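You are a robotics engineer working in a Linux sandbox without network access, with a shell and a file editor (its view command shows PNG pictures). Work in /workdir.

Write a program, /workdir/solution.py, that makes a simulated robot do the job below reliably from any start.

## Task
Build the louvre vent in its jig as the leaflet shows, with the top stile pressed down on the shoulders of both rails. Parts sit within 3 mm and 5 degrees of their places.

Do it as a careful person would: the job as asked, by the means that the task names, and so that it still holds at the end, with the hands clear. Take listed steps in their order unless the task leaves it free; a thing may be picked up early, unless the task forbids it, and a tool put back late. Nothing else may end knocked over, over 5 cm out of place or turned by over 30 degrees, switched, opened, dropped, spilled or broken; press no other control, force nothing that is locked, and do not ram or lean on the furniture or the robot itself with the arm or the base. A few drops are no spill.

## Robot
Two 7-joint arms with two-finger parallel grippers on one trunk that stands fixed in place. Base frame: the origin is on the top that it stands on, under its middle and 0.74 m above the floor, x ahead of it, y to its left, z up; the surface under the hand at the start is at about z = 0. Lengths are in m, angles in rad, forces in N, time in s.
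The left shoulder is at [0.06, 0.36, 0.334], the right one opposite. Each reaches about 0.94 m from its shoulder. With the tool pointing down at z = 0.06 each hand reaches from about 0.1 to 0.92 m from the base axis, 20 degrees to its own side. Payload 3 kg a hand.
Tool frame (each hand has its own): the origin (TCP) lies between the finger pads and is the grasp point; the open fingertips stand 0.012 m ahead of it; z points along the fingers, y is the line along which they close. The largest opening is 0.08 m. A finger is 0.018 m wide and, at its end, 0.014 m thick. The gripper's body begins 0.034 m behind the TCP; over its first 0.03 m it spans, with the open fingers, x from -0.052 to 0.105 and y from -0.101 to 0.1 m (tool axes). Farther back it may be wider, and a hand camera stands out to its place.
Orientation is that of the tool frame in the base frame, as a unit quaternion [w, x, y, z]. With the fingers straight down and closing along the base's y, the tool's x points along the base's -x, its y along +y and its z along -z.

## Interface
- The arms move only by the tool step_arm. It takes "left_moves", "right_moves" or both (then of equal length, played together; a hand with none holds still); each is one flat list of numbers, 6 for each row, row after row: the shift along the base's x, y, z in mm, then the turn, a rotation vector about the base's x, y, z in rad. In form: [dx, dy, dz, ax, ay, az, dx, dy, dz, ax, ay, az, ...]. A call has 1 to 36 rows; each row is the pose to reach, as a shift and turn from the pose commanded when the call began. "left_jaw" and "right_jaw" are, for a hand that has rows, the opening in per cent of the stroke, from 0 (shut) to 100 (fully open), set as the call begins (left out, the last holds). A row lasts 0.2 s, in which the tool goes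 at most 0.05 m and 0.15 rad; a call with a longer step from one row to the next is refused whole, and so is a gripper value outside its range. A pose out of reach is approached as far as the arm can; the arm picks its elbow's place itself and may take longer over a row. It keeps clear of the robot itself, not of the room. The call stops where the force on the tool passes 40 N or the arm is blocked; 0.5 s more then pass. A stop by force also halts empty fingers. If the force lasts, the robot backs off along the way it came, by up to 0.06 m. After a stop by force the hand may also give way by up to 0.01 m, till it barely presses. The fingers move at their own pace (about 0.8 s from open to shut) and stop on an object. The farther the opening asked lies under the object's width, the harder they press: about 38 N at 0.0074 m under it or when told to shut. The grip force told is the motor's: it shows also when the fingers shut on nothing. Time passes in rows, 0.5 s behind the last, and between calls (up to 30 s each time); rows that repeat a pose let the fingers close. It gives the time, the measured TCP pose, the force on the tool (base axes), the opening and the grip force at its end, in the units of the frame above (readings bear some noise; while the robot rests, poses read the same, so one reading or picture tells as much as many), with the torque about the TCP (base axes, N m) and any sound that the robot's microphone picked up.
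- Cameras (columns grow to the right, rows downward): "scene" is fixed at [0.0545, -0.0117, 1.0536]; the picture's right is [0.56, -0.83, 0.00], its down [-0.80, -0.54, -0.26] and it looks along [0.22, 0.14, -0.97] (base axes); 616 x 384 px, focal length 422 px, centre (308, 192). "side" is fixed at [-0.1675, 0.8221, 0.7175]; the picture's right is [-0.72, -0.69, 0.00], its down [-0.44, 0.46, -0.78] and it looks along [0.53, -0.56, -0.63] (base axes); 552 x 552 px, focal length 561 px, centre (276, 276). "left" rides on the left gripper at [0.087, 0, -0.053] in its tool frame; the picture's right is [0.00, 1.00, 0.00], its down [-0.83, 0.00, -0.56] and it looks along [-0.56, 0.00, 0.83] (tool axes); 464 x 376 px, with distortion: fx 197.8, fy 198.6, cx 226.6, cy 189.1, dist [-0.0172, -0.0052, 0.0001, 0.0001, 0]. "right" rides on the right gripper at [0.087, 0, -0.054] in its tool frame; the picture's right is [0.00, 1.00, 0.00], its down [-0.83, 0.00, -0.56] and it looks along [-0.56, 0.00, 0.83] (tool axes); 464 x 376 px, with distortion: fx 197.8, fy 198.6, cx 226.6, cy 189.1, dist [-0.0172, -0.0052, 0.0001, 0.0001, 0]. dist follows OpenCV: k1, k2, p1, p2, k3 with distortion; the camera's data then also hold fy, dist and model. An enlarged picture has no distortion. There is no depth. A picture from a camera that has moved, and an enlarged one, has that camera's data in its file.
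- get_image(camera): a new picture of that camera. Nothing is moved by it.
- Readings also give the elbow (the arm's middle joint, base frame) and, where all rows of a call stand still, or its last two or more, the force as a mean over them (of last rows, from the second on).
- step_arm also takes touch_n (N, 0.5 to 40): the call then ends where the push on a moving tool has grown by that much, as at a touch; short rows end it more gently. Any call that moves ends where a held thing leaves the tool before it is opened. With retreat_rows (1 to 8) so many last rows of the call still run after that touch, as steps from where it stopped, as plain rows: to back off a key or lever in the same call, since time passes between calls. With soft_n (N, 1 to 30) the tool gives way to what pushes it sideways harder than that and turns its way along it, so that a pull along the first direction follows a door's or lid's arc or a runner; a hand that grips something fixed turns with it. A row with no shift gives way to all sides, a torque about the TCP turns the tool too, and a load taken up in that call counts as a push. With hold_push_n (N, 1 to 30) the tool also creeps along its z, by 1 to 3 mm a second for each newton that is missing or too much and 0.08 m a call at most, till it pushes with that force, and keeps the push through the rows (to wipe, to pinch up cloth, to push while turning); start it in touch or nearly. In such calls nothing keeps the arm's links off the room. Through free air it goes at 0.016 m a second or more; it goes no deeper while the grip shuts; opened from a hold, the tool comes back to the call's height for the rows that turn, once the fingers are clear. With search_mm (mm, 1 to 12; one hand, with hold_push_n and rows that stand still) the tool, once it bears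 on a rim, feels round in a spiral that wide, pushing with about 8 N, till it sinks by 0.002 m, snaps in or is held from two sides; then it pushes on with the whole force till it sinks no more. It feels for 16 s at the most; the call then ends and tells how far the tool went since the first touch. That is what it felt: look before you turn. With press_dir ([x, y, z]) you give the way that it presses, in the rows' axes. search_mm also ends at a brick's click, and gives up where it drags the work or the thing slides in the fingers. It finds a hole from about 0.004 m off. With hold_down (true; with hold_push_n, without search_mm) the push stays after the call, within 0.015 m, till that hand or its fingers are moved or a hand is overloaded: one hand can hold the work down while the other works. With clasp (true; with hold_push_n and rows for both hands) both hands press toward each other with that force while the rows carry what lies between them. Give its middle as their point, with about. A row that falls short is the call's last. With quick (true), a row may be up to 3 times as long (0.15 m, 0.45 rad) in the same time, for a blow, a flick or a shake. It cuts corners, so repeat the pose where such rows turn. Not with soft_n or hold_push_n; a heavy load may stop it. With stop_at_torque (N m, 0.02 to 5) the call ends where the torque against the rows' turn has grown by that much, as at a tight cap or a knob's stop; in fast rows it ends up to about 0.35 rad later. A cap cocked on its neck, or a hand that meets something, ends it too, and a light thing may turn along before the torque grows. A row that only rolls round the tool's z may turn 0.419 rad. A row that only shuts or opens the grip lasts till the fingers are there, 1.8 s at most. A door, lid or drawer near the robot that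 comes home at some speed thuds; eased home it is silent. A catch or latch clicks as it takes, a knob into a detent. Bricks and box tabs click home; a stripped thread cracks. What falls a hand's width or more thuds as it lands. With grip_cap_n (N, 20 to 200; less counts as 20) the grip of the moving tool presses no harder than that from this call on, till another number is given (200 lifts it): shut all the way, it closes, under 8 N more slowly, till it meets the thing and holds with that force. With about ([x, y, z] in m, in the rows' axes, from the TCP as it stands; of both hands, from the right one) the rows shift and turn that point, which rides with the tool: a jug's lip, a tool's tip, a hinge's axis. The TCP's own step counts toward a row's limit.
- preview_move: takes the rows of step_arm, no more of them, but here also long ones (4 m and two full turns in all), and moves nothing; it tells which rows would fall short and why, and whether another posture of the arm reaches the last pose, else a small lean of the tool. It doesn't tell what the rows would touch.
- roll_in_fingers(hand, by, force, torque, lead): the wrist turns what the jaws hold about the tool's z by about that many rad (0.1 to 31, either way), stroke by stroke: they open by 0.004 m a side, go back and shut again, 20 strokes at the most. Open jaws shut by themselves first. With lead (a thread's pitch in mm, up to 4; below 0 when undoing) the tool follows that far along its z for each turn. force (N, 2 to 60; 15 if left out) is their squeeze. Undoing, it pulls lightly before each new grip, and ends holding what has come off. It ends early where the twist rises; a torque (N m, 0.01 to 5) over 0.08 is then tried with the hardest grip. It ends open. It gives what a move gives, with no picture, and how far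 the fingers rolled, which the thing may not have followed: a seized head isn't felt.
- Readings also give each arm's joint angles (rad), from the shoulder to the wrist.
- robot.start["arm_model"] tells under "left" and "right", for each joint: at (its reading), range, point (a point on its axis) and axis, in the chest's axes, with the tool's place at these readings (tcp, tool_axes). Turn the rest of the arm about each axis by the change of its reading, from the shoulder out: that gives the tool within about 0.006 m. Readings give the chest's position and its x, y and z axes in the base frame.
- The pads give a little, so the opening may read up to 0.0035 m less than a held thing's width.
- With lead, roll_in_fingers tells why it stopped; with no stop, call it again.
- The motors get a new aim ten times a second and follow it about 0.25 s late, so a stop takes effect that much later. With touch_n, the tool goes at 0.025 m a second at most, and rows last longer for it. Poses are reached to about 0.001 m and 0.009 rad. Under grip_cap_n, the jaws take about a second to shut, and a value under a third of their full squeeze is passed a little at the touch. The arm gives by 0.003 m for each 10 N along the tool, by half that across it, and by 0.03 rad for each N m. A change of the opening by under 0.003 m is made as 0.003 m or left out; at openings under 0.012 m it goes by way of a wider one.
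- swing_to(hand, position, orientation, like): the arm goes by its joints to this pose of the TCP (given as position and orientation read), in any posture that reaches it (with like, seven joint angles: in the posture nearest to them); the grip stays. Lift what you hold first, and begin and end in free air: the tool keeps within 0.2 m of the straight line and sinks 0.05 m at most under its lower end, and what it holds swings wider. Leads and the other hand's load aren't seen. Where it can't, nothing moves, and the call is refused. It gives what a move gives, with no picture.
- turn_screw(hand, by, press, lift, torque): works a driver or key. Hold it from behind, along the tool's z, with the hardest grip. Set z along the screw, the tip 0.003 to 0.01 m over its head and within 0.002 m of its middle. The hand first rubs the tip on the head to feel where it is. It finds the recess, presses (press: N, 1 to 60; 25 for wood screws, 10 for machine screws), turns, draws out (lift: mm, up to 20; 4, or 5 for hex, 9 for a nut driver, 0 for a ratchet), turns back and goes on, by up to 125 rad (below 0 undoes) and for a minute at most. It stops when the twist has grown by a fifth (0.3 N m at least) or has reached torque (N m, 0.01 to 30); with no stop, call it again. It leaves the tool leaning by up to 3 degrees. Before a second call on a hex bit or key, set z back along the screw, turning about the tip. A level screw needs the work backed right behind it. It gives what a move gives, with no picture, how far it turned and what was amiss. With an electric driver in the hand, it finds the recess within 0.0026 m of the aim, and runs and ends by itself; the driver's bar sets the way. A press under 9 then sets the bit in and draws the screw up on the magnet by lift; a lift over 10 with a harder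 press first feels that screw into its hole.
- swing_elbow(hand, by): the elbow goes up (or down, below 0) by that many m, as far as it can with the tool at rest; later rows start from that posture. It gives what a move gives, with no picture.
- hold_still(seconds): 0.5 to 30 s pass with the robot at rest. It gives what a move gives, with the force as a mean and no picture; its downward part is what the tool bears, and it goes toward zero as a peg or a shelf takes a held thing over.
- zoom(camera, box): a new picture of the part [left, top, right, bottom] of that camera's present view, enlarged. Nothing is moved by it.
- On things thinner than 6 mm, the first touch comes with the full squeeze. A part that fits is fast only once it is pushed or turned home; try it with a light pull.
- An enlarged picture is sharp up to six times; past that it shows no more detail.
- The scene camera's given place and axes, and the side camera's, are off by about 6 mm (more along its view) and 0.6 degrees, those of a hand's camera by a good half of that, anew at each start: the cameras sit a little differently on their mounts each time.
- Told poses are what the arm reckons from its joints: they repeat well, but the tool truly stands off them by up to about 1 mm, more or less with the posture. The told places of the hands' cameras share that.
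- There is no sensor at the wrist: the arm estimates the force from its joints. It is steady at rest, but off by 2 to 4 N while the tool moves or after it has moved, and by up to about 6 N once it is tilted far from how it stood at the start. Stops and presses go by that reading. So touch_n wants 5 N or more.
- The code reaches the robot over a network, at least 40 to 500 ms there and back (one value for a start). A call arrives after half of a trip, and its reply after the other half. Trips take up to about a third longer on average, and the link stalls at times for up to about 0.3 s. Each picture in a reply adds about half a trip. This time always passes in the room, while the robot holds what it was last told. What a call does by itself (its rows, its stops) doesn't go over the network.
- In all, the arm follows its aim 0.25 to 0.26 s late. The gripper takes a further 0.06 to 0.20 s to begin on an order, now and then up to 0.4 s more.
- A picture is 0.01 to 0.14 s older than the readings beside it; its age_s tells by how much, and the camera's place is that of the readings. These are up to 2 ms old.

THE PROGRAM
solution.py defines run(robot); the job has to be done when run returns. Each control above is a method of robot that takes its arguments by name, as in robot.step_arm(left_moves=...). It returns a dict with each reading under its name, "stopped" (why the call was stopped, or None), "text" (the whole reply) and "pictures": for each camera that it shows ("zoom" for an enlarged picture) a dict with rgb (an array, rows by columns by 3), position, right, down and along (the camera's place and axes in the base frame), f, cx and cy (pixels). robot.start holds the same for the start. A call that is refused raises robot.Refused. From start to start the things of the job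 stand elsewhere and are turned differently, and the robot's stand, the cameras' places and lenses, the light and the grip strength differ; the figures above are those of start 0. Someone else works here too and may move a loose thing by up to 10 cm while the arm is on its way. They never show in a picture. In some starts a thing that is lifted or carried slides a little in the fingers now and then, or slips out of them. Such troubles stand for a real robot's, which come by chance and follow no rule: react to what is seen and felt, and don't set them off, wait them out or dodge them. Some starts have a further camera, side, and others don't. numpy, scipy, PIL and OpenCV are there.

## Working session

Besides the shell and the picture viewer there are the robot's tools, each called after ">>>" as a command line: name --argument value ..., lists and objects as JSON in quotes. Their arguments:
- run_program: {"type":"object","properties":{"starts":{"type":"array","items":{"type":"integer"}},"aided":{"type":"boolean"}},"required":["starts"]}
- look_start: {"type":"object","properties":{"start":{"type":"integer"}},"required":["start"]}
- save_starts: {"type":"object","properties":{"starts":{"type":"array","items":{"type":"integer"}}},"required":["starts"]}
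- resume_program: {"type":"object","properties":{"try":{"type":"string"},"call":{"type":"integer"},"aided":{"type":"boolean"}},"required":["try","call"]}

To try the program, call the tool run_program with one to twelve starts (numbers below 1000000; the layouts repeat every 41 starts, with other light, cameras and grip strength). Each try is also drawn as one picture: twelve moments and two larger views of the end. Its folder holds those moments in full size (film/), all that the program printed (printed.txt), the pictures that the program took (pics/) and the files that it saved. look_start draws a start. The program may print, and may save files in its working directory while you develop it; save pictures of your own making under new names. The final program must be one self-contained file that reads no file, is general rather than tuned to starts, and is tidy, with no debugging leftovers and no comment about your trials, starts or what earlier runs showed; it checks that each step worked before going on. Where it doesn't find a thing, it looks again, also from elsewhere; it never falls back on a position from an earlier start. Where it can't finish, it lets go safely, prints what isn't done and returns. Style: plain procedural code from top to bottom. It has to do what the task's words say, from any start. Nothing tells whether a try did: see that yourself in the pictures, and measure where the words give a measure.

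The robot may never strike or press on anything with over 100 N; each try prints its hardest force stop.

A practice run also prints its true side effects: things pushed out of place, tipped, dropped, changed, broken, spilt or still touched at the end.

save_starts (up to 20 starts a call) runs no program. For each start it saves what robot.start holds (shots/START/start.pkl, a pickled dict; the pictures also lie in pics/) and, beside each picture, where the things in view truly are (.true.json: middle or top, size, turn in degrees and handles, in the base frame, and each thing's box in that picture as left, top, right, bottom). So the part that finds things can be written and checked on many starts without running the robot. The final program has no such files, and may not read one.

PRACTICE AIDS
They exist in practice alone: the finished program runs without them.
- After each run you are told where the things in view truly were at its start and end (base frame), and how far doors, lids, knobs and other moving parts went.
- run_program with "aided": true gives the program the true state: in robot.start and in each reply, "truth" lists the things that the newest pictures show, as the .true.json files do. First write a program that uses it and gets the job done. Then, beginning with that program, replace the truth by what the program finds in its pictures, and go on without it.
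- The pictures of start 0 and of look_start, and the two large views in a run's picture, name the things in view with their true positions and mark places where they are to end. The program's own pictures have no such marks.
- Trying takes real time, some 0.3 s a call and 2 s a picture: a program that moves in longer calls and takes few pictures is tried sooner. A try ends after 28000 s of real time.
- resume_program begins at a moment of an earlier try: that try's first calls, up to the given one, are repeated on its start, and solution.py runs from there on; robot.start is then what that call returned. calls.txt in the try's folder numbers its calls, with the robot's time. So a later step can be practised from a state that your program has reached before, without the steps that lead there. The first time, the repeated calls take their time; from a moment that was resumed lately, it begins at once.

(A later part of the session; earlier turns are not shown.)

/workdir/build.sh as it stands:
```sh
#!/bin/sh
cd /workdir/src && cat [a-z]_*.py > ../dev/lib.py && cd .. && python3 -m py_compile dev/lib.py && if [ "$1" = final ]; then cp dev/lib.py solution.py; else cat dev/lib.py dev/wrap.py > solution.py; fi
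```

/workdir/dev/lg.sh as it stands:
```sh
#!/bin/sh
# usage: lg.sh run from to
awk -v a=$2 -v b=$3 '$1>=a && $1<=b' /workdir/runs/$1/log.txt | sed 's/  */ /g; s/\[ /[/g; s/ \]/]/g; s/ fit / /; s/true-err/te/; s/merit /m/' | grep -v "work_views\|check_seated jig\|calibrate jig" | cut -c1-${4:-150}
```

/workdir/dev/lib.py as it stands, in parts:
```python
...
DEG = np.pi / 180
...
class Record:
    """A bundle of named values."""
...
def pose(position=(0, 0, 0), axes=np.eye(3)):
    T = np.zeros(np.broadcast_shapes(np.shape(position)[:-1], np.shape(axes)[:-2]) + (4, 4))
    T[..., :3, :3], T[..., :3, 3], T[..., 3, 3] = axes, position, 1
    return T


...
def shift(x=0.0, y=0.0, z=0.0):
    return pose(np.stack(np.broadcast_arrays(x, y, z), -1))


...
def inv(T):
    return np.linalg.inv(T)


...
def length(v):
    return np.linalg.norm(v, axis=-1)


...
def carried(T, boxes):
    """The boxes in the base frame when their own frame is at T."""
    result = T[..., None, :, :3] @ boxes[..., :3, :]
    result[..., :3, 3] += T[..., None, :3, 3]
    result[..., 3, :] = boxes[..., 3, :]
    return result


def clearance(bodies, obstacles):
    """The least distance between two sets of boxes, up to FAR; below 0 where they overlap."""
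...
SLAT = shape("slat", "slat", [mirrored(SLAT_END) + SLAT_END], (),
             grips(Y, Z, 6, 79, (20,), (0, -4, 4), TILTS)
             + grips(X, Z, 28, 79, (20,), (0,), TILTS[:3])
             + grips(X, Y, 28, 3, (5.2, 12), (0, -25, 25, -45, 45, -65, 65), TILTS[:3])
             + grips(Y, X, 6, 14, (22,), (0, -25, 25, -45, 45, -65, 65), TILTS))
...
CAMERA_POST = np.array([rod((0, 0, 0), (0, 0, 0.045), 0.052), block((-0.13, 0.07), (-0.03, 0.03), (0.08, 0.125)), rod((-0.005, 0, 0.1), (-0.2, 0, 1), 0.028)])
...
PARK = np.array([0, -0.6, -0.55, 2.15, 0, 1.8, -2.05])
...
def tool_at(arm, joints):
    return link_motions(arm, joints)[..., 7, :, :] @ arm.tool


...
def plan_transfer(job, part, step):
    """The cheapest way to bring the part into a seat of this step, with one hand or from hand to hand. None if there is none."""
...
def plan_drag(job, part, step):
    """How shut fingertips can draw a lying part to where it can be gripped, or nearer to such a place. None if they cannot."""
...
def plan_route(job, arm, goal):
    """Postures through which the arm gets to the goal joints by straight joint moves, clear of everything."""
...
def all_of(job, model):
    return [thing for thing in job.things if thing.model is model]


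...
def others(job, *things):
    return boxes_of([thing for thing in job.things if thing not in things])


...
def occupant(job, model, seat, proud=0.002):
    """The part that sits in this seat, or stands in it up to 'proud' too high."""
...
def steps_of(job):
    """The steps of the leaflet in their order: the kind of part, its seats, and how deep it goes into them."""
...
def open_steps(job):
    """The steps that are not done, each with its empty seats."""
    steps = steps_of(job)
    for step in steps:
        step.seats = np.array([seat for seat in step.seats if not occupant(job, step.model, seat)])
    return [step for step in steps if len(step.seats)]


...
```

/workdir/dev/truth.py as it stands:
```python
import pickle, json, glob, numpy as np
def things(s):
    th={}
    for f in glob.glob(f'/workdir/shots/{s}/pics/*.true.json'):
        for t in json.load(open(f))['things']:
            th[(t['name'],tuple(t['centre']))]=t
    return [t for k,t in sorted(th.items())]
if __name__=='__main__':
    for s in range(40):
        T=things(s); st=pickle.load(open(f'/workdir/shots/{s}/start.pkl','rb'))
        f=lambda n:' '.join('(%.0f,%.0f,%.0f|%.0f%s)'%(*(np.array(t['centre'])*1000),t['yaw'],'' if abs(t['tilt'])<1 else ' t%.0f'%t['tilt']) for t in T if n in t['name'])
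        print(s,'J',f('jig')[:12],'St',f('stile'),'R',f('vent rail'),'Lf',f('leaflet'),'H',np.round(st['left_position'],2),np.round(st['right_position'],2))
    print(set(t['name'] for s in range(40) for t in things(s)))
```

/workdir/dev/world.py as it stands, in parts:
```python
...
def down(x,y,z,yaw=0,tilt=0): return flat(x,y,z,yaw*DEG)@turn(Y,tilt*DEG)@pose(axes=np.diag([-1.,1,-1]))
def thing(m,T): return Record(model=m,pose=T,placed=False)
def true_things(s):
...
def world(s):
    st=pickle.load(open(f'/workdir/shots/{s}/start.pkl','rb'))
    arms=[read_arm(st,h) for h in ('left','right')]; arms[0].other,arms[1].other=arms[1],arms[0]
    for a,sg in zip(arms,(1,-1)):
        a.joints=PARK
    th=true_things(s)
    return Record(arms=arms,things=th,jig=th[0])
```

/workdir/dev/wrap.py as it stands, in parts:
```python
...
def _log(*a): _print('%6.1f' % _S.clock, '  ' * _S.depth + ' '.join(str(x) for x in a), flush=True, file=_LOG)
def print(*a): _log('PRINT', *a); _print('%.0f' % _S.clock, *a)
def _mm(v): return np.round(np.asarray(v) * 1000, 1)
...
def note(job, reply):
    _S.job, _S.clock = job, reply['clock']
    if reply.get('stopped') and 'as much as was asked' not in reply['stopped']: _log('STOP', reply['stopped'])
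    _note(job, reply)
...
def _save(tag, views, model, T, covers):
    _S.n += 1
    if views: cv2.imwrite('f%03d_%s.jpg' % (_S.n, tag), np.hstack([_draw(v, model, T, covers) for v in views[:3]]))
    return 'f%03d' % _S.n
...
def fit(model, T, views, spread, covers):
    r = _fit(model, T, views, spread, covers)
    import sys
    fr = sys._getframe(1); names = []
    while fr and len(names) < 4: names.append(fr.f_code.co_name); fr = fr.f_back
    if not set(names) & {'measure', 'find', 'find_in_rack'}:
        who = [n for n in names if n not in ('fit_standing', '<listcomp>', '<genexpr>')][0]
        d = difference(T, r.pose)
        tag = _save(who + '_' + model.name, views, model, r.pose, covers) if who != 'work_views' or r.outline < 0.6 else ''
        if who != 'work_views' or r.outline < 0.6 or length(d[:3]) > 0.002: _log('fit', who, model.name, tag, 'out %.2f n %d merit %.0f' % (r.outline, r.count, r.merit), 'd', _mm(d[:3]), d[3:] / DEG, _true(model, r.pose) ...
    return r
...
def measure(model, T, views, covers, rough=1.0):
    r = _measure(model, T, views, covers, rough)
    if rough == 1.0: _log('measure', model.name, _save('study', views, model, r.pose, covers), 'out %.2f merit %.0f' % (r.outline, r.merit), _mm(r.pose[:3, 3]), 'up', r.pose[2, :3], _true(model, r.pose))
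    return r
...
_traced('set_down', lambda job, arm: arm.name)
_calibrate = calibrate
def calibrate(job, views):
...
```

```bash
cd /workdir && python3 - <<'EOF'
s=open('dev/wrap.py').read()
s=s.replace("_log('STOP', reply['stopped'])","_log('STOP', reply['stopped'], 'gaps', reply['left_finger_gap'], reply['right_finger_gap'])")
s=s.replace("if n not in ('fit_standing', '<listcomp>', '<genexpr>')","if n not in ('fit_standing', '<listcomp>', '<genexpr>')")
s=s.replace("""tag = _save(who + '_' + model.name, views, model, r.pose, covers) if who != 'work_views' or r.outline < 0.6 else ''
        if who != 'work_views' or r.outline < 0.6 or length(d[:3]) > 0.002: _log('fit', who, model.name, tag, 'out %.2f n %d merit %.0f' % (r.outline, r.count, r.merit)""",
"""tag = _save(who + '_' + model.name, views, model, r.pose, covers) if who != 'work_views' or length(d[:3]) > 0.002 else ''
        if tag and r.outline < 0.7: _p.dump((model.name, T, [dict(v.__dict__, arm=v.arm.name, rgb=v.rgb.astype(np.float16)) for v in views], spread, covers), open(tag + '.pkl', 'wb'))
        if tag: _log('fit', who, model.name, tag, 'out %.2f ends %.2f n %d merit %.0f' % (r.outline, r.ends, r.count, r.merit)""")
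s=s.replace("'out %.2f merit %.0f' % (r.outline, r.merit), _mm(r.pose","'out %.2f ends %.2f merit %.0f' % (r.outline, r.ends, r.merit), _mm(r.pose")
s=s.replace("_calibrate = calibrate","""_close_on = close_on
def close_on(job, arm, part, number):
    _close_on(job, arm, part, number); _log('closed', arm.name, 'gap', _mm(arm.opening), 'of', _mm(arm.width))
_calibrate = calibrate""")
open('dev/wrap.py','w').write(s)
s=open('dev/world.py').read()
s=s.replace("Record(model=m,pose=T,placed=False)","Record(model=m,pose=T,studied=True,setbacks=0)")
s=s.replace("a.joints=PARK","a.joints=PARK; a.opening=0.04; a.told=tool_at(a,PARK)")
s=s.replace("Record(arms=arms,things=th,jig=th[0])","Record(arms=arms,things=th,jig=th[0],tries=0,random=np.random.default_rng(0))")
open('dev/world.py','w').write(s)
EOF
cat > dev/t_plan.py <<'EOF'
import sys,time
from world import *
np.seterr(all='ignore'); np.set_printoptions(precision=0,suppress=True,linewidth=200)
def displace(job,part,rng):
    ob=np.concatenate([others(job,part),job.arms[0].base,job.arms[1].base,CAMERA_POST])
    for _ in range(100):
        a,d=rng.uniform(0,2*np.pi),rng.uniform(0.05,0.1)
        T=shift(d*np.cos(a),d*np.sin(a))@part.pose
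        if clearance(carried(T,part.model.boxes),ob)>0.005: part.pose=T; return
def routes(job,plan):
    try:
        plan_route(job,plan.arm,plan.joints if hasattr(plan,'slide') else plan.picks.joints[plan.given]); return True
    except Setback: return False
def simulate(s,seed):
    job=world(s); rng=np.random.default_rng(seed*100+s); out=[]
    while open_steps(job):
        step=open_steps(job)[0]
        seated=[occupant(job,o.model,seat) for o in steps_of(job) for seat in o.seats]
        parts=sorted((p for p in all_of(job,step.model) if p not in seated),key=lambda p:length((p.pose-job.jig.pose)[:2,3]))
        if step.model is SLAT: parts[0].pose=step.seats[0]; continue
        if seed: displace(job,parts[0],rng)
        job.tries=0; note_=''
        while job.tries<10:
            job.tries+=1
            plan=None
            for p in parts:
                plan=plan_transfer(job,p,step)
                if plan: break
            if plan:
                if not routes(job,plan): note_+='R'; continue
                note_+='%s%s%.0f'%(plan.arm.name[0],'h' if plan.meeting else '',plan.cost); p.pose=step.seats[0]; break
            for p in parts:
                plan=plan_drag(job,p,step)
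                if plan: break
            if not plan: note_+='X'; continue
            if not routes(job,plan): note_+='r'; continue
            note_+='(D%s %s>%s)'%(plan.arm.name[0],p.pose[:2,3]*1000,plan.slide[:2,3]*1000); p.pose=plan.slide@p.pose
        else:
            note_+=' FAIL %s yaw %.0f'%(parts[0].pose[:3,3]*1000,np.arctan2(*(parts[0].pose@inv(step.model.rest))[1::-1,0])/DEG); parts[0].pose=step.seats[0]
        out.append(step.model.name+':'+note_)
    return out
if __name__=='__main__':
    for seed in map(int,sys.argv[1].split(',')):
        for s in (map(int,sys.argv[2:]) if sys.argv[2:] else range(40)):
            t=time.time(); print(s,seed,'  '.join(simulate(s,seed)),'t%.0f'%(time.time()-t),flush=True)
EOF
./build.sh && cd dev && (OMP_NUM_THREADS=1 timeout 200 python3 t_plan.py 0 38 5) && (OMP_NUM_THREADS=1 nohup nice python3 t_plan.py 0,1,2 > plan_a.txt 2>&1 &)
```

```text
38 0 stile:r1  rail:lh6  rail:lh8  stile:r1 t10
5 0 stile:l2  rail:lh8  rail:lh10  stile:(Dr [511. -84.]>[-39.  39.])r2 t25
```

>>> run_program --starts '[0,33,5,8,9,12,13,16]' --aided true

```text
start 0: the program ran to its end; ended at 681 s after 337 calls; force stops 2, the hardest at 74 N; side effects: none; picture: runs/019_start0/film.png
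truly, at the start (base frame, m): slotted stile middle [0.434, 0.126, 0.012], turned -99.0 degrees; slotted stile middle [0.51, 0.138, 0.012], turned -88.0 degrees; vent rail middle [0.287, 0.608, 0.017], turned -73.0 degrees; vent rail middle [0.278, 0.421, 0.017], turned -173.0 degrees; louvre slat middle [0.368, -0.096, 0.085], turned 0.0 degrees; louvre slat middle [0.368, -0.148, 0.085], turned 0.0 degrees; louvre slat middle [0.368, -0.204, 0.085], turned 0.0 degrees; louvre slat middle [0.452, -0.1, 0.085], turned 0.0 degrees; louvre slat middle [0.452, -0.148, 0.085], turned 0.0 degrees; louvre slat middle [0.452, -0.2, 0.085], turned 0.0 degrees; leaflet middle [0.661, 0.119, 0.133], turned -93.0 degrees
truly, at the end (base frame, m): slotted stile middle [0.335, 0.15, 0.024], turned -90.0 degrees; slotted stile middle [0.335, 0.15, 0.158], turned -90.0 degrees; vent rail middle [0.335, 0.262, 0.091], turned 90.0 degrees; vent rail middle [0.335, 0.038, 0.091], turned 90.0 degrees; louvre slat middle [0.335, 0.225, 0.091], turned -45.0 degrees; louvre slat middle [0.335, 0.165, 0.091], turned -45.0 degrees; louvre slat middle [0.335, 0.105, 0.091], turned -45.0 degrees; louvre slat middle [0.335, 0.195, 0.091], turned -45.0 degrees; louvre slat middle [0.335, 0.135, 0.091], turned 135.0 degrees; louvre slat middle [0.335, 0.075, 0.091], turned -45.0 degrees
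525 the right arm was stopped on its way: stopped (right hand): the force on the tool passed its limit at 74 N (the readings are from after the stop); the commanded pose is now the measured one
527 the right arm was stopped on its way: stopped (right hand): the force on the tool passed its limit at 40 N (the readings are from after the stop); the commanded pose is now the measured one
681 The vent is built.
681 cpu 131 s real 1400 s calls 337

start 33: the program ran to its end; ended at 746 s after 357 calls; force stops 0; side effects: vent rail0 on the floor; picture: runs/019_start33/film.png
truly, at the start (base frame, m): slotted stile middle [0.415, 0.045, 0.012], turned -83.0 degrees; slotted stile middle [0.508, 0.139, 0.012], turned -95.0 degrees; vent rail middle [0.602, 0.4, 0.017], turned -16.0 degrees; vent rail middle [0.349, 0.343, 0.017], turned 15.0 degrees; louvre slat middle [0.368, -0.146, 0.085], turned 0.0 degrees; louvre slat middle [0.368, -0.198, 0.085], turned 0.0 degrees; louvre slat middle [0.368, -0.254, 0.085], turned 0.0 degrees; louvre slat middle [0.452, -0.15, 0.085], turned 0.0 degrees; louvre slat middle [0.452, -0.198, 0.085], turned 0.0 degrees; louvre slat middle [0.452, -0.25, 0.085], turned 0.0 degrees; leaflet middle [0.676, 0.036, 0.133], turned -87.0 degrees
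truly, at the end (base frame, m): slotted stile middle [0.335, 0.099, 0.024], turned -90.0 degrees; slotted stile middle [0.508, 0.139, 0.012], turned -95.0 degrees; vent rail middle [1.068, 0.374, -0.722], turned 6.0 degrees; vent rail middle [0.335, 0.211, 0.091], turned 90.0 degrees; louvre slat middle [0.335, 0.175, 0.091], turned -45.0 degrees; louvre slat middle [0.335, 0.115, 0.091], turned -45.0 degrees; louvre slat middle [0.335, 0.055, 0.091], turned -45.0 degrees; louvre slat middle [0.335, 0.145, 0.091], turned -45.0 degrees; louvre slat middle [0.335, 0.085, 0.091], turned -45.0 degrees; louvre slat middle [0.335, 0.025, 0.091], turned -45.0 degrees
530 the rail slipped out of the left hand
739 no rail can be picked up
739 no rail can be picked up
739 no rail can be picked up
739 no rail can be picked up
739 no rail can be picked up
739 no rail can be picked up
739 no rail can be picked up
739 no rail can be picked up
739 no rail can be picked up
739 no rail can be picked up
739 no rail can be picked up
739 no rail can be picked up
739 no rail can be picked up
739 no rail can be picked up
739 no rail can be picked up
739 no rail can be picked up
739 no rail can be picked up
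739 no rail can be picked up
739 no rail can be picked up
739 no rail can be picked up
739 no rail can be picked up
739 no rail can be picked up
739 no rail can be picked up
739 no rail can be picked up
739 no rail can be picked up
739 no rail can be picked up
739 no rail can be picked up
739 no rail can be picked up
739 no rail can be picked up
746 Not done: the rails, the top stile
746 cpu 124 s real 1378 s calls 357

start 5: the program ran to its end; ended at 613 s after 330 calls; force stops 0; side effects: none; picture: runs/019_start5/film.png
truly, at the start (base frame, m): slotted stile middle [0.413, -0.023, 0.012], turned -87.0 degrees; slotted stile middle [0.511, -0.084, 0.012], turned -90.0 degrees; vent rail middle [0.234, 0.327, 0.017], turned 169.0 degrees; vent rail middle [0.363, 0.19, 0.019], turned -102.0 degrees; louvre slat middle [0.368, -0.246, 0.085], turned 0.0 degrees; louvre slat middle [0.368, -0.298, 0.085], turned 0.0 degrees; louvre slat middle [0.368, -0.354, 0.085], turned 0.0 degrees; louvre slat middle [0.452, -0.25, 0.085], turned 0.0 degrees; louvre slat middle [0.452, -0.298, 0.085], turned 0.0 degrees; louvre slat middle [0.452, -0.35, 0.085], turned 0.0 degrees; leaflet middle [0.652, 0.002, 0.133], turned -91.0 degrees
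truly, at the end (base frame, m): slotted stile middle [0.335, 0.0, 0.024], turned -90.0 degrees; slotted stile middle [0.335, 0.0, 0.158], turned -90.0 degrees; vent rail middle [0.335, -0.112, 0.091], turned -90.0 degrees; vent rail middle [0.335, 0.112, 0.091], turned 90.0 degrees; louvre slat middle [0.335, 0.075, 0.091], turned -45.0 degrees; louvre slat middle [0.335, 0.015, 0.091], turned -45.0 degrees; louvre slat middle [0.335, -0.045, 0.091], turned -45.0 degrees; louvre slat middle [0.335, 0.045, 0.091], turned -45.0 degrees; louvre slat middle [0.335, -0.015, 0.091], turned -45.0 degrees; louvre slat middle [0.335, -0.075, 0.091], turned -45.0 degrees
613 The vent is built.
613 cpu 126 s real 1301 s calls 330

start 8: the program ran to its end; ended at 1403 s after 541 calls; force stops 1, the hardest at 40 N; side effects: none; picture: runs/019_start8/film.png
truly, at the start (base frame, m): slotted stile middle [0.366, 0.172, 0.012], turned -81.0 degrees; slotted stile middle [0.452, 0.167, 0.012], turned -93.0 degrees; vent rail middle [0.209, 0.169, 0.017], turned 4.0 degrees; vent rail middle [0.208, 0.363, 0.017], turned -155.0 degrees; louvre slat middle [0.318, -0.096, 0.085], turned 0.0 degrees; louvre slat middle [0.318, -0.148, 0.085], turned 0.0 degrees; louvre slat middle [0.318, -0.204, 0.085], turned 0.0 degrees; louvre slat middle [0.402, -0.1, 0.085], turned 0.0 degrees; louvre slat middle [0.402, -0.148, 0.085], turned 0.0 degrees; louvre slat middle [0.402, -0.2, 0.085], turned 0.0 degrees; leaflet middle [0.608, 0.111, 0.133], turned -86.0 degrees
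truly, at the end (base frame, m): slotted stile middle [0.285, 0.15, 0.024], turned -90.0 degrees; slotted stile middle [0.452, 0.167, 0.012], turned -93.0 degrees; vent rail middle [0.286, 0.038, 0.091], turned 90.0 degrees; vent rail middle [0.213, 0.311, 0.017], turned -159.0 degrees; louvre slat middle [0.285, 0.225, 0.091], turned -45.0 degrees; louvre slat middle [0.285, 0.165, 0.091], turned 135.0 degrees; louvre slat middle [0.285, 0.105, 0.091], turned 135.0 degrees; louvre slat middle [0.285, 0.195, 0.091], turned -45.0 degrees; louvre slat middle [0.285, 0.135, 0.091], turned -45.0 degrees; louvre slat middle [0.285, 0.075, 0.091], turned -45.0 degrees
352 the slat slipped out of the left hand
554 no free way for the right arm
554 no free way for the right arm
554 no free way for the right arm
554 no free way for the right arm
554 no free way for the right arm
554 no free way for the right arm
554 no free way for the right arm
554 no free way for the right arm
554 no free way for the right arm
554 no free way for the right arm
554 no free way for the right arm
1366 no rail can be picked up
1366 no rail can be picked up
1366 no rail can be picked up
1366 no rail can be picked up
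1366 no rail can be picked up
1366 no rail can be picked up
1366 no rail can be picked up
1366 no rail can be picked up
1366 no rail can be picked up
1366 no rail can be picked up
1366 no rail can be picked up
1366 no rail can be picked up
1366 no rail can be picked up
1366 no rail can be picked up
1366 no rail can be picked up
1366 no rail can be picked up
1366 no rail can be picked up
1366 no rail can be picked up
1366 no rail can be picked up
1366 no rail can be picked up
1366 no rail can be picked up
1366 no rail can be picked up
1403 Not done: the rails, the top stile
1403 cpu 410 s real 2469 s calls 541

start 9: the program ran to its end; ended at 901 s after 439 calls; force stops 0; side effects: none; picture: runs/019_start9/film.png
truly, at the start (base frame, m): slotted stile middle [0.443, 0.007, 0.012], turned -90.0 degrees; slotted stile middle [0.505, -0.005, 0.012], turned -89.0 degrees; vent rail middle [0.208, 0.216, 0.017], turned -172.0 degrees; vent rail middle [0.628, 0.321, 0.017], turned 17.0 degrees; louvre slat middle [0.368, -0.246, 0.085], turned 0.0 degrees; louvre slat middle [0.368, -0.298, 0.085], turned 0.0 degrees; louvre slat middle [0.368, -0.354, 0.085], turned 0.0 degrees; louvre slat middle [0.452, -0.25, 0.085], turned 0.0 degrees; louvre slat middle [0.452, -0.298, 0.085], turned 0.0 degrees; louvre slat middle [0.452, -0.35, 0.085], turned 0.0 degrees; leaflet middle [0.645, -0.118, 0.133], turned -89.0 degrees
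truly, at the end (base frame, m): slotted stile middle [0.335, 0.0, 0.024], turned 90.0 degrees; slotted stile middle [0.335, 0.0, 0.158], turned 90.0 degrees; vent rail middle [0.335, -0.112, 0.091], turned -90.0 degrees; vent rail middle [0.335, 0.112, 0.091], turned 90.0 degrees; louvre slat middle [0.335, 0.075, 0.091], turned -45.0 degrees; louvre slat middle [0.335, 0.015, 0.091], turned -45.0 degrees; louvre slat middle [0.335, -0.045, 0.091], turned -45.0 degrees; louvre slat middle [0.335, 0.045, 0.091], turned -45.0 degrees; louvre slat middle [0.335, -0.015, 0.091], turned -45.0 degrees; louvre slat middle [0.335, -0.075, 0.091], turned -45.0 degrees
165 the stile slipped out of the right hand
224 the stile has slid in the right hand
847 the stile in the left hand was not seen well enough
900 The vent is built.
900 cpu 166 s real 1794 s calls 439

start 12: the program ran to its end; ended at 812 s after 359 calls; force stops 0; side effects: none; picture: runs/019_start12/film.png
truly, at the start (base frame, m): slotted stile middle [0.283, 0.009, 0.012], turned -99.0 degrees; slotted stile middle [0.368, 0.05, 0.012], turned -87.0 degrees; vent rail middle [0.219, 0.424, 0.017], turned 139.0 degrees; vent rail middle [0.413, 0.329, 0.017], turned 16.0 degrees; louvre slat middle [0.218, -0.196, 0.085], turned 0.0 degrees; louvre slat middle [0.218, -0.248, 0.085], turned 0.0 degrees; louvre slat middle [0.218, -0.304, 0.085], turned 0.0 degrees; louvre slat middle [0.302, -0.2, 0.085], turned 0.0 degrees; louvre slat middle [0.302, -0.248, 0.085], turned 0.0 degrees; louvre slat middle [0.302, -0.3, 0.085], turned 0.0 degrees; leaflet middle [0.511, -0.018, 0.133], turned -91.0 degrees
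truly, at the end (base frame, m): slotted stile middle [0.185, 0.05, 0.024], turned -90.0 degrees; slotted stile middle [0.186, 0.051, 0.158], turned -90.0 degrees; vent rail middle [0.186, -0.061, 0.091], turned -90.0 degrees; vent rail middle [0.186, 0.163, 0.091], turned 90.0 degrees; louvre slat middle [0.186, 0.125, 0.091], turned -45.0 degrees; louvre slat middle [0.186, 0.065, 0.091], turned 135.0 degrees; louvre slat middle [0.186, 0.005, 0.091], turned -45.0 degrees; louvre slat middle [0.186, 0.095, 0.091], turned -45.0 degrees; louvre slat middle [0.186, 0.035, 0.091], turned -45.0 degrees; louvre slat middle [0.186, -0.025, 0.091], turned 135.0 degrees
812 The vent is built.
812 cpu 137 s real 1629 s calls 359

start 13: the program ran to its end; ended at 763 s after 398 calls; force stops 0; side effects: none; picture: runs/019_start13/film.png
truly, at the start (base frame, m): slotted stile middle [0.418, 0.058, 0.012], turned -80.0 degrees; slotted stile middle [0.544, 0.092, 0.012], turned -87.0 degrees; vent rail middle [0.52, 0.293, 0.017], turned -41.0 degrees; vent rail middle [0.234, 0.357, 0.017], turned 115.0 degrees; louvre slat middle [0.368, -0.146, 0.085], turned 0.0 degrees; louvre slat middle [0.368, -0.198, 0.085], turned 0.0 degrees; louvre slat middle [0.368, -0.254, 0.085], turned 0.0 degrees; louvre slat middle [0.452, -0.15, 0.085], turned 0.0 degrees; louvre slat middle [0.452, -0.198, 0.085], turned 0.0 degrees; louvre slat middle [0.452, -0.25, 0.085], turned 0.0 degrees; leaflet middle [0.684, 0.1, 0.133], turned -90.0 degrees
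truly, at the end (base frame, m): slotted stile middle [0.335, 0.1, 0.024], turned -90.0 degrees; slotted stile middle [0.335, 0.101, 0.158], turned -90.0 degrees; vent rail middle [0.335, 0.213, 0.091], turned 90.0 degrees; vent rail middle [0.335, -0.011, 0.091], turned -90.0 degrees; louvre slat middle [0.335, 0.175, 0.091], turned -45.0 degrees; louvre slat middle [0.335, 0.115, 0.091], turned -45.0 degrees; louvre slat middle [0.335, 0.055, 0.091], turned -45.0 degrees; louvre slat middle [0.335, 0.145, 0.091], turned -45.0 degrees; louvre slat middle [0.335, 0.085, 0.091], turned -45.0 degrees; louvre slat middle [0.335, 0.025, 0.091], turned -45.0 degrees
475 the rail is not where it was
524 no free way for the right arm
524 no free way for the right arm
524 no free way for the right arm
524 no free way for the right arm
762 The vent is built.
762 cpu 167 s real 1488 s calls 398

start 16: the program ran to its end; ended at 2053 s after 946 calls; force stops 1, the hardest at 217 N; side effects: none; picture: runs/019_start16/film.png
truly, at the start (base frame, m): slotted stile middle [0.21, 0.088, 0.012], turned -90.0 degrees; slotted stile middle [0.304, 0.08, 0.012], turned -105.0 degrees; vent rail middle [0.29, 0.272, 0.017], turned -108.0 degrees; vent rail middle [0.326, 0.39, 0.017], turned 52.0 degrees; louvre slat middle [0.168, -0.146, 0.085], turned 0.0 degrees; louvre slat middle [0.168, -0.198, 0.085], turned 0.0 degrees; louvre slat middle [0.168, -0.254, 0.085], turned 0.0 degrees; louvre slat middle [0.252, -0.15, 0.085], turned 0.0 degrees; louvre slat middle [0.252, -0.198, 0.085], turned 0.0 degrees; louvre slat middle [0.252, -0.25, 0.085], turned 0.0 degrees; leaflet middle [0.484, 0.1, 0.133], turned -90.0 degrees
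truly, at the end (base frame, m): slotted stile middle [0.135, 0.1, 0.024], turned -90.0 degrees; slotted stile middle [0.289, 0.066, 0.012], turned -96.0 degrees; vent rail middle [0.135, -0.012, 0.091], turned 90.0 degrees; vent rail middle [0.302, 0.335, 0.017], turned 23.0 degrees; louvre slat middle [0.135, 0.175, 0.091], turned 135.0 degrees; louvre slat middle [0.134, 0.114, 0.091], turned -45.0 degrees; louvre slat middle [0.135, 0.055, 0.091], turned 135.0 degrees; louvre slat middle [0.135, 0.145, 0.091], turned 135.0 degrees; louvre slat middle [0.135, 0.085, 0.091], turned -45.0 degrees; louvre slat middle [0.136, 0.026, 0.091], turned -45.0 degrees
1148 the right arm was stopped on its way: stopped (right hand): the force on the tool passed its limit at 217 N (the readings are from after the stop); the commanded pose is now the measured one
1159 the rail is not where it was
2053 Not done: the rails, the top stile
2053 cpu 389 s real 3195 s calls 946
```

```bash
cd /workdir && echo "== 0"; dev/lg.sh 019_start0 490 540 200; echo "== 33"; dev/lg.sh 019_start33 495 560 200;  echo "== 8"; dev/lg.sh 019_start8 490 1370 170 | cut -c1-170 | awk 'NR<70'
```

```text
== 0
 490.7 measured_near rail f058 out 0.87 ends 0.58 n 139 m79 d [0.3 -0.1 0.3] [-0. 0.2 -0.3] te [0.3 -0.5 0.8]
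 490.7 hand_over left rail grip [0. 0. 69.] z[0. 0. -1.] y[0. 1. 0.] cost 5.5
 503.7 measured_near rail f059 out 0.95 ends 0.86 n 297 m205 d [1. 0.5 -0.3] [-0.4 -0.5 1.1] te [-1.7 0.6 -0.9]
 510.8 closed right gap 11.8 of 12.0
 522.2 put right the rails cost 0.4
 524.7 STOP stopped (right hand): the force on the tool passed its limit at 74 N (the readings are from after the stop); the commanded pose is now the measured one gaps 0.0481 0.0118
 524.7 PRINT the right arm was stopped on its way: stopped (right hand): the force on the tool passed its limit at 74 N (the readings are from after the stop); the commanded pose is now the measured o
 524.7 put right the rails cost 0.4
 526.7 STOP stopped (right hand): the force on the tool passed its limit at 40 N (the readings are from after the stop); the commanded pose is now the measured one gaps 0.0481 0.0118
 526.7 PRINT the right arm was stopped on its way: stopped (right hand): the force on the tool passed its limit at 40 N (the readings are from after the stop); the commanded pose is now the measured o
 526.7 put right the rails cost 0.4
 530.3 measured_near rail f060 out 0.94 ends 0.89 n 172 m126 d [0.1 -1.4 0.9] [0.3 0.3 0.1] te [0.9 -0.2 -0.3]
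 533.8 measured_near rail f061 out 0.98 ends 0.96 n 176 m129 d [0.5 0.4 0.5] [0.2 0. 0.] te [1. 0.4 -0.1]
== 33
 505.5 measure rail f052 out 0.96 ends 0.91 m198 [601.7 400.4 16.] up [0. 1. -0.] te [-0.3 0.4 -1.]
 505.5 pick left rail at [601.7 400.4 16.] grip [0. 1. 0.] z[0. -1. 0.] y[-1. 0. 0.] cost 5.8
 514.2 look_again rail f053 out 0.94 ends 0.89 n 100 m79 d [0.1 -0.1 0.3] [-0.2 0.1 -0.1] te [-0.2 0.2 -0.7]
 521.3 closed left gap 36.0 of 36.0
 524.7 measured_near rail f054 out 0.87 ends 0.81 n 123 m72 d [-0.4 -0. 0.1] [-0.3 0.1 0.2] te [-0.5 0.3 -0.9]
 524.7 hand_over left rail grip [0. -5. -71.] z[0. 0. 1.] y[-1. 0. 0.] cost 5.9
 530.2 STOP stopped (left hand): the held thing left the tool; the commanded pose is now the measured one gaps 0.0 0.019
 530.2 PRINT the rail slipped out of the left hand
 541.2 found (1 s) missing ['rail']
 541.2 survey True
== 8
 495.6 look_again rail f048 out 0.98 ends 0.98 n 126 m125 d [0.1 0.2 -0.1] [0.3 -0.3 0.1] te [0.5 0.8 0.2]
 502.2 feel right F 6 short 6.5 at [207.7 144.4 48.4] force [-1. -2.5 -1.6] load 
 509.5 feel right F 20 short 2.3 at [121. 109.4 113.8] force [-2.5 0.7 -1.] load 
 527.4 found (1 s) rail [159. 144. 17.] missing []
 527.4 study rail
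 535.8 measure rail f049 out 0.99 ends 0.99 m273 [159.2 144.5 17.] up [0. 1. 0.] te [-0.8 0.5 0.]
 535.8 pick right rail at [159.2 144.5 17.] grip [0. 1. 0.] z[0. -1. 0.] y[-1. 0. 0.] cost 7.4
 543.9 look_again rail f050 out 0.96 ends 0.95 n 109 m89 d [0. 0.2 0.1] [0.1 -0. -0.1] te [-0.8 0.7 0.2]
 551.1 closed right gap 35.9 of 36.0
 554.5 measured_near rail f051 out 0.97 ends 0.97 n 160 m120 d [-0. 0.2 0.2] [0.2 0. -0.1] te [0.2 0.4 -0.2]
 554.5 hand_over right rail grip [0. -5. -71.] z[0. 0. 1.] y[-1. 0. 0.] cost 5.9
 554.5 PRINT no free way for the right arm
 554.5 hand_over right rail grip [0. -5. -71.] z[0. 0. 1.] y[-1. 0. 0.] cost 6.0
 554.5 PRINT no free way for the right arm
 554.5 hand_over right rail grip [0. -5. -71.] z[0. 0. 1.] y[-1. 0. 0.] cost 6.0
 554.5 PRINT no free way for the right arm
 554.5 hand_over right rail grip [0. -5. -71.] z[0. 0. 1.] y[-1. 0. 0.] cost 6.4
 554.5 PRINT no free way for the right arm
 554.5 set_down right
 554.5 PRINT no free way for the right arm
 554.5 set_down right
 554.5 PRINT no free way for the right arm
 554.5 set_down right
 554.5 PRINT no free way for the right arm
 554.5 set_down right
 554.5 PRINT no free way for the right arm
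 554.5 set_down right
 554.5 PRINT no free way for the right arm
 554.5 set_down right
 554.5 PRINT no free way for the right arm
 554.5 set_down right
 554.5 PRINT no free way for the right arm
 554.5 set_down right
 600.1 feel right F 6 short 18.0 at [522.5 -229.4 18.] force [-1.4 1.3 -0.2] load [522.4 -229.2 17.2]
 621.6 found (1 s) rail [523. -230. 17.] missing []
 621.6 study rail
 632.5 measure rail f052 out 0.99 ends 0.98 m298 [522.9 -229.7 17.2] up [-0. 1. 0.] te [-0.1 0.3 0.2]
 632.5 pick left rail at [522.9 -229.7 17.2] grip [0. 1. 20.] z[0. -1. 0.] y[1. 0. 0.] cost 8.9
 649.5 look_again rail f053 out 0.94 ends 0.82 n 95 m80 d [-0.1 -0.1 -0.2] [0. 0. 0.] te [-0.2 0.2 0.]
 657.1 closed left gap 35.9 of 36.0
 660.4 measured_near rail f054 out 0.98 ends 0.98 n 162 m132 d [0.5 0.2 -13.1] [-0. -0. -0.] te [0.7 -0. -0.4]
 660.4 hand_over left rail grip [0. 5. 71.] z[0. 0. -1.] y[-1. 0. 0.] cost 7.4
 673.3 measured_near rail f055 out 0.94 ends 0.97 n 374 m237 d [0.3 0.5 0.1] [-0.1 -0.1 -0.] te [0.1 0.7 -0.2]
 681.4 closed right gap 19.5 of 20.0
 696.0 hand_over right rail grip [0. 0. -69.] z[0. 0. 1.] y[0. 1. 0.] cost 8.8
 709.1 measured_near rail f056 out 0.97 ends 0.96 n 414 m217 d [0.1 -0.3 0.3] [0.1 0. -0.4] te [-0.1 0.4 -0.4]
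 717.1 closed left gap 12.0 of 12.0
 729.3 put left the rails cost 1.3
 736.8 measured_near rail f057 out 0.97 ends 0.96 n 169 m124 d [-0.4 -0.2 -0.8] [-0.1 0.1 -0.] te [0.3 0.1 -1.]
 740.8 measured_near rail f058 out 0.98 ends 0.98 n 169 m122 d [-0.4 0.2 0.5] [-0.1 0. -0.] te [-0.4 -0.3 0.1]
 747.9 feel left F 18 short 9.3 at [285.7 38. 160.3] force [0.8 0.4 2.5] load [285.4 38.1 90.9]
 752.5 check_seated rail f059 out 0.94 ends 0.89 n 269 m173 d [0.3 -0.2 0.] [0. -0.1 -0.2] te [-0.5 0. -0.1]
 752.5 drag right rail [-0. -20. 0.] cost 13.8
 784.7 look_again rail f060 out 0.98 ends 0.98 n 133 m119 d [-0.3 0. -0.1] [0.2 0.1 -0.2] te [-0.4 0.2 -0.2]
 791.3 feel right F 6 short 6.8 at [211. 363.3 48.5] force [-0.1 0.3 0.4] load 
 796.5 feel right F 20 short 4.9 at [229.7 344.3 111.1] force [-1. -1.4 -1.8] load 
 818.7 found (1 s) rail [210. 344. 17.] missing []
 818.7 study rail
 826.3 measure rail f061 out 0.97 ends 0.96 m198 [209.4 343.8 16.9] up [-0. 1. -0.] te [0.4 -0.2 -0.1]
 826.3 drag right rail [-0. -20. 0.] cost 15.1
 845.6 look_again rail f062 out 0.96 ends 0.97 n 105 m90 d [-0.8 -0.1 0.1] [0.1 0. 0.2] te [-0.4 -0.3 0.]
 852.5 feel right F 6 short 6.5 at [195.1 387.3 49.3] force [1. -2. -0.8] load 
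 858.0 feel right F 20 short 5.5 at [230. 366.8 104.9] force [-2.1 0.5 -1.8] load 
 878.9 found (2 s) rail [210. 328. 17.] missing []
 878.9 study rail
 891.1 measure rail f063 out 0.98 ends 0.99 m271 [210.1 328. 16.7] up [0. 1. 0.] te [0.1 -0. -0.3]
 891.1 drag right rail [-0. -20. 0.] cost 15.4
 913.2 look_again rail f064 out 0.96 ends 0.97 n 99 m82 d [-0.6 0. 0.6] [-0. 0. 0.2] te [-0.5 0. 0.3]
 920.5 feel right F 6 short 6.3 at [196.1 371.6 49.5] force [2.3 -2. -1.2] load 
```

```bash
cd /workdir && cat dev/plan_a.txt | cut -c1-220
```

```text
0 0 stile:r1  rail:rh7  rail:lh7  stile:lh10 t14
1 0 stile:r2  rail:lh6  rail:rh8  stile:(Dl [527.  34.]>[-37. -15.])r1 t25
2 0 stile:r1  rail:rh6  rail:lh7  stile:rh9 t19
3 0 stile:l1  rail:rh6  rail:lh6  stile:r3 t18
4 0 stile:r2  rail:lh6  rail:lh6  stile:lh10 t27
5 0 stile:l2  rail:lh8  rail:lh10  stile:(Dr [511. -84.]>[-39.  39.])r2 t113
6 0 stile:r1  rail:rh6  rail:lh6  stile:(Dl [502. 122.]>[-30.   0.])r1 t29
7 0 stile:lh11  rail:lh6  rail:lh6  stile:r1 t10
8 0 stile:r2  rail:(Dr [209. 169.]>[-69. -29.])rh6  rail:(Dr [208. 363.]>[ -0. -20.])(Dr [208. 343.]>[ 0. 20.])(Dr [208. 363.]>[ -0. -20.])(Dr [208. 343.]>[ 0. 20.])(Dr [208. 363.]>[ -0. -20.])(Dr [208. 343.]>[ 0. 20.])(
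9 0 stile:r2  rail:rh6  rail:lh6  stile:rh13 t17
10 0 stile:r6  rail:rh6  rail:rh7  stile:rh10 t18
11 0 stile:r2  rail:rh6  rail:lh6  stile:(Dr [405.  -5.]>[-37.  15.])l2 t41
12 0 stile:r2  rail:rh7  rail:lh8  stile:(Dl [368.  50.]>[-40.   0.])r1 t27
13 0 stile:r2  rail:lh6  rail:rh7  stile:(Dl [544.  92.]>[-51. -21.])r1 t21
14 0 stile:r3  rail:lh7  rail:lh6  stile:r1 t11
15 0 stile:r2  rail:rh7  rail:lh7  stile:(Dr [364.  64.]>[-40.   0.])r1 t24
16 0 stile:r3  rail:rh7  rail:(Dr [326. 390.]>[  8. -18.])(Dr [334. 372.]>[-14. -14.])(Dr [320. 357.]>[ -0. -20.])(Dr [320. 337.]>[ -0. -20.])(Dr [320. 317.]>[ -0. -20.])(Dr [320. 297.]>[ -0. -30.])(Dr [320. 267.]>[-18. 
17 0 stile:r3  rail:rh6  rail:lh7  stile:r1 t9
18 0 stile:l1  rail:rh6  rail:lh6  stile:(Dr [495. -15.]>[-51.  21.])r1 t24
19 0 stile:r2  rail:rh8  rail:lh7  stile:r2 t12
20 0 stile:r2  rail:lh6  rail:rh6  stile:r3 t9
21 0 stile:r1  rail:lh6  rail:(Dr [202. 377.]>[ 28. -28.])(Dr [230. 349.]>[ 39. -39.])rh8  stile:lh10 t48
22 0 stile:r1  rail:rh7  rail:(Dl [212. 543.]>[18. -8.])(Dl [230. 535.]>[18. -8.])(Dl [249. 528.]>[ 14. -14.])(Dl [263. 514.]>[20.  0.])(Dl [283. 514.]>[ 14. -14.])(Dl [297. 499.]>[ 28. -11.])(Dl [325. 488.]>[ 21. -51.])
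23 0 stile:r2  rail:rh6  rail:lh6  stile:rh10 t10
24 0 stile:r1  rail:lh8  rail:lh7  stile:r2 t8
25 0 stile:r2  rail:lh7  rail:lh6  stile:(Dl [463. -11.]>[-40.   0.])r1 t22
26 0 stile:l2  rail:lh6  rail:rh7  stile:r1 t9
27 0 stile:r4  rail:rh6  rail:(Dr [29. 90.]>[ 0. 20.])(Dr [ 29. 110.]>[15. 37.])rh11  stile:r2 t37
28 0 stile:r1  rail:rh7  rail:lh8  stile:r3 t10
29 0 stile:r1  rail:rh8  rail:lh7  stile:(Dl [518.  33.]>[-40.   0.])r1 t25
30 0 stile:r2  rail:lh7  rail:lh8  stile:(Dl [471.  67.]>[-28. -28.])r1 t22
31 0 stile:l2  rail:rh6  rail:lh9  stile:l2 t9
32 0 stile:r1  rail:lh8  rail:lh8  stile:r4 t8
33 0 stile:r2  rail:rh8  rail:lh6  stile:r3 t8
34 0 stile:l2  rail:rh6  rail:lh6  stile:r2 t9
35 0 stile:r2  rail:lh7  rail:lh8  stile:r1 t8
36 0 stile:r1  rail:lh6  rail:lh7  stile:l2 t8
37 0 stile:r1  rail:rh6  rail:lh6  stile:r2 t9
38 0 stile:r1  rail:lh6  rail:lh8  stile:r1 t8
39 0 stile:r2  rail:rh7  rail:lh8  stile:r2 t8
0 1 stile:r1  rail:lh9  rail:lh6  stile:rh10 t9
1 1 stile:(Dr [481.  31.]>[-40.   0.])r1  rail:lh6  rail:(Dr [249. 258.]>[21. 51.])rh7  stile:r1 t33
2 1 stile:r2  rail:rh7  rail:lh8  stile:r1 t9
3 1 stile:l5  rail:rh6  rail:lh8  stile:r3 t8
4 1 stile:r1  rail:lh6  rail:lh6  stile:lh9 t9
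5 1 stile:l2  rail:rh6  rail:rh7  stile:l2 t13
6 1 stile:r3  rail:rh7  rail:lh6  stile:lh12 t9
7 1 stile:r4  rail:lh6  rail:lh6  stile:lh9 t8
8 1 stile:r3  rail:(Dr [171. 212.]>[-29. -69.])rh6  rail:(Dr [217. 430.]>[ 51. -21.])lh9  stile:r2 t32
9 1 stile:l2  rail:rh6  rail:lh6  stile:lh13 t12
10 1 stile:l6  rail:rh7  rail:lh9  stile:rh13 t12
11 1 stile:l2  rail:rh7  rail:lh6  stile:l4 t15
12 1 stile:r2  rail:lh6  rail:lh7  stile:r5 t10
13 1 stile:r1  rail:lh7  rail:lh8  stile:lh11 t10
14 1 stile:r1  rail:lh6  rail:lh7  stile:l4 t8
15 1 stile:r2  rail:rh7  rail:lh7  stile:r2 t10
16 1 stile:r3  rail:rh7  rail:(Dl [324. 471.]>[  8. -18.])(Dl [332. 453.]>[  8. -18.])(Dl [339. 434.]>[  8. -18.])(Dr [347. 416.]>[ -0. -20.])(Dr [347. 396.]>[-21. -21.])(Dr [326. 375.]>[-14. -14.])(Dr [311. 361.]>[ -0. 
17 1 stile:r2  rail:rh6  rail:lh8  stile:r1 t13
18 1 stile:r2  rail:rh6  rail:lh6  stile:l3 t17
19 1 stile:r3  rail:rh8  rail:lh7  stile:(Dr [471. 126.]>[-40.   0.])r1 t36
20 1 stile:r1  rail:lh6  rail:rh7  stile:r1 t12
21 1 stile:r1  rail:lh6  rail:(Dr [175. 316.]>[ -54. -129.])rh8  stile:rh9 t23
22 1 stile:r4  rail:rh7  rail:(Dl [255. 575.]>[ 14. -14.])(Dl [270. 561.]>[ 14. -14.])(Dl [284. 547.]>[ 14. -14.])(Dl [298. 533.]>[ 14. -14.])(Dl [312. 519.]>[ 14. -14.])(Dl [326. 505.]>[18. -8.])(Dl [345. 497.]>[ -0. -3
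23 1 stile:r2  rail:rh6  rail:lh6  stile:(Dl [538. 110.]>[-39. -39.])r1 t29
24 1 stile:r1  rail:lh8  rail:lh6  stile:(Dr [375. 103.]>[ 53. -53.])r1 t29
25 1 stile:r1  rail:lh6  rail:lh6  stile:(Dr [462.  43.]>[-39. -39.])r1 t33
26 1 stile:l3  rail:rh6  rail:lh9  stile:l1 t11
27 1 stile:l2  rail:rh6  rail:(Dr [ 35. 203.]>[-14. -14.])(Dr [ 21. 189.]>[-18.   8.])(Dr [  3. 197.]>[-18.   8.])rrrrrrr FAIL [-16. 204.  17.] yaw 170  stile:(Dl [363.  -6.]>[-37.  15.])r1 t158
28 1 stile:r3  rail:lh6  rail:lh8  stile:rh9 t10
29 1 stile:r3  rail:rh6  rail:lh7  stile:r2 t10
30 1 stile:r1  rail:lh6  rail:lh8  stile:rh12 t11
31 1 stile:l2  rail:rh7  rail:lh7  stile:l2 t12
32 1 stile:r1  rail:lh6  rail:lh7  stile:(Dl [527.  59.]>[-40.   0.])r1 t29
33 1 stile:r1  rail:lh8  rail:lh6  stile:r2 t11
34 1 stile:l3  rail:rh6  rail:lh6  stile:r1 t9
35 1 stile:r3  rail:rh7  rail:rh7  stile:r1 t13
36 1 stile:l2  rail:lh6  rail:rh7  stile:r2 t13
37 1 stile:r1  rail:rh7  rail:lh6  stile:(Dr [447. 102.]>[ 39. -39.])r1 t36
38 1 stile:r5  rail:lh7  rail:lh8  stile:lh13 t11
39 1 stile:l2  rail:rh7  rail:lh6  stile:(Dr [358.  12.]>[55.  0.])l2 t21
0 2 stile:r2  rail:lh7  rail:lh7  stile:r2 t11
1 2 stile:r1  rail:lh6  rail:rh7  stile:(Dr [535. 105.]>[-51. -21.])r1 t24
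2 2 stile:r2  rail:rh7  rail:lh6  stile:lh12 t10
3 2 stile:l4  rail:rh6  rail:lh6  stile:rh9 t10
4 2 stile:rh13  rail:lh6  rail:lh6  stile:r2 t12
5 2 stile:lh10  rail:rh6  rail:(Dr [181. 340.]>[  -0. -140.])rh7  stile:(Dl [437. -19.]>[37. 15.])l2 t34
6 2 stile:(Dr [454.  82.]>[-30.   0.])r1  rail:rh7  rail:lh7  stile:r2 t18
7 2 stile:r2  rail:lh7  rail:lh6  stile:r2 t8
8 2 stile:r2  rail:rh6  rail:lh9  stile:r3 t11
9 2 stile:l1  rail:rh7  rail:lh6  stile:(Dl [513. -59.]>[  0. 190.])l2 t19
10 2 stile:l2  rail:rh6  rail:lh6  stile:lh9 t10
11 2 stile:l2  rail:rh6  rail:lh7  stile:(Dr [324.   6.]>[40.  0.])l2 t28
12 2 stile:r2  rail:rh6  rail:lh8  stile:(Dr [279.  42.]>[51. 21.])r1 t39
13 2 stile:r1  rail:lh6  rail:lh8  stile:r1 t12
14 2 stile:r2  rail:lh6  rail:lh7  stile:r2 t11
15 2 stile:r2  rail:rh7  rail:lh6  stile:lh13 t15
16 2 stile:r1  rail:rh7  rail:(Dl [356. 445.]>[  8. -18.])(Dl [363. 427.]>[ -0. -20.])(Dr [363. 407.]>[ -8. -18.])(Dr [356. 388.]>[-18.  -8.])(Dr [337. 381.]>[-18.  -8.])(Dr [319. 373.]>[ -0. -20.])(Dr [319. 353.]>[ -0. 
17 2 stile:r3  rail:rh6  rail:lh7  stile:r2 t10
18 2 stile:r1  rail:rh7  rail:lh7  stile:r1 t9
19 2 stile:r5  rail:rh8  rail:lh7  stile:r1 t9
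20 2 stile:r1  rail:lh9  rail:rh7  stile:r1 t9
21 2 stile:r2  rail:lh6  rail:lh8  stile:r1 t9
22 2 stile:r2  rail:rh7  rail:(Dl [272. 529.]>[ 14. -14.])(Dl [286. 515.]>[ 14. -14.])(Dl [300. 501.]>[18. -8.])(Dl [319. 493.]>[ 14. -14.])(Dl [333. 479.]>[ 21. -21.])(Dl [354. 458.]>[51. 21.])(Dl [405. 479.]>[ 14. -14.
23 2 stile:r2  rail:rh6  rail:lh6  stile:r2 t10
24 2 stile:r2  rail:lh7  rail:lh6  stile:(Dl [500.  22.]>[-55.   0.])r1 t24
25 2 stile:r2  rail:lh6  rail:lh6  stile:(Dr [ 468. -104.]>[  -0. -190.])r4 t18
26 2 stile:r2  rail:rh6  rail:lh8  stile:lh14 t11
27 2 stile:l2  rail:rh6  rail:rrrrrrrrrr FAIL [ 50. 168.  17.] yaw 170  stile:(Dr [300.  13.]>[28. 11.])r1 t148
28 2 stile:l3  rail:rh6  rail:lh7  stile:r4 t10
29 2 stile:r2  rail:rh7  rail:lh8  stile:lh13 t9
30 2 stile:r1  rail:lh6  rail:lh8  stile:(Dl [469. 130.]>[-29. -69.])r1 t22
31 2 stile:l2  rail:lh6  rail:lh8  stile:(Dr [284.  20.]>[40.  0.])r1 t25
32 2 stile:l3  rail:lh6  rail:lh7  stile:(Dl [522.  35.]>[-37. -15.])r1 t20
33 2 stile:r1  rail:rh7  rail:lh6  stile:r1 t10
34 2 stile:r2  rail:rh6  rail:lh6  stile:rh13 t10
35 2 stile:r3  rail:lh6  rail:rh7  stile:(Dr [430.  99.]>[ 51. -21.])r1 t22
36 2 stile:r2  rail:lh6  rail:lh6  stile:l2 t9
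37 2 stile:r2  rail:lh6  rail:lh9  stile:rh9 t11
38 2 stile:r2  rail:lh6  rail:lh9  stile:r1 t8
39 2 stile:(Dl [391. -42.]>[-21. -21.])l2  rail:rh6  rail:lh8  stile:r2 t18
```

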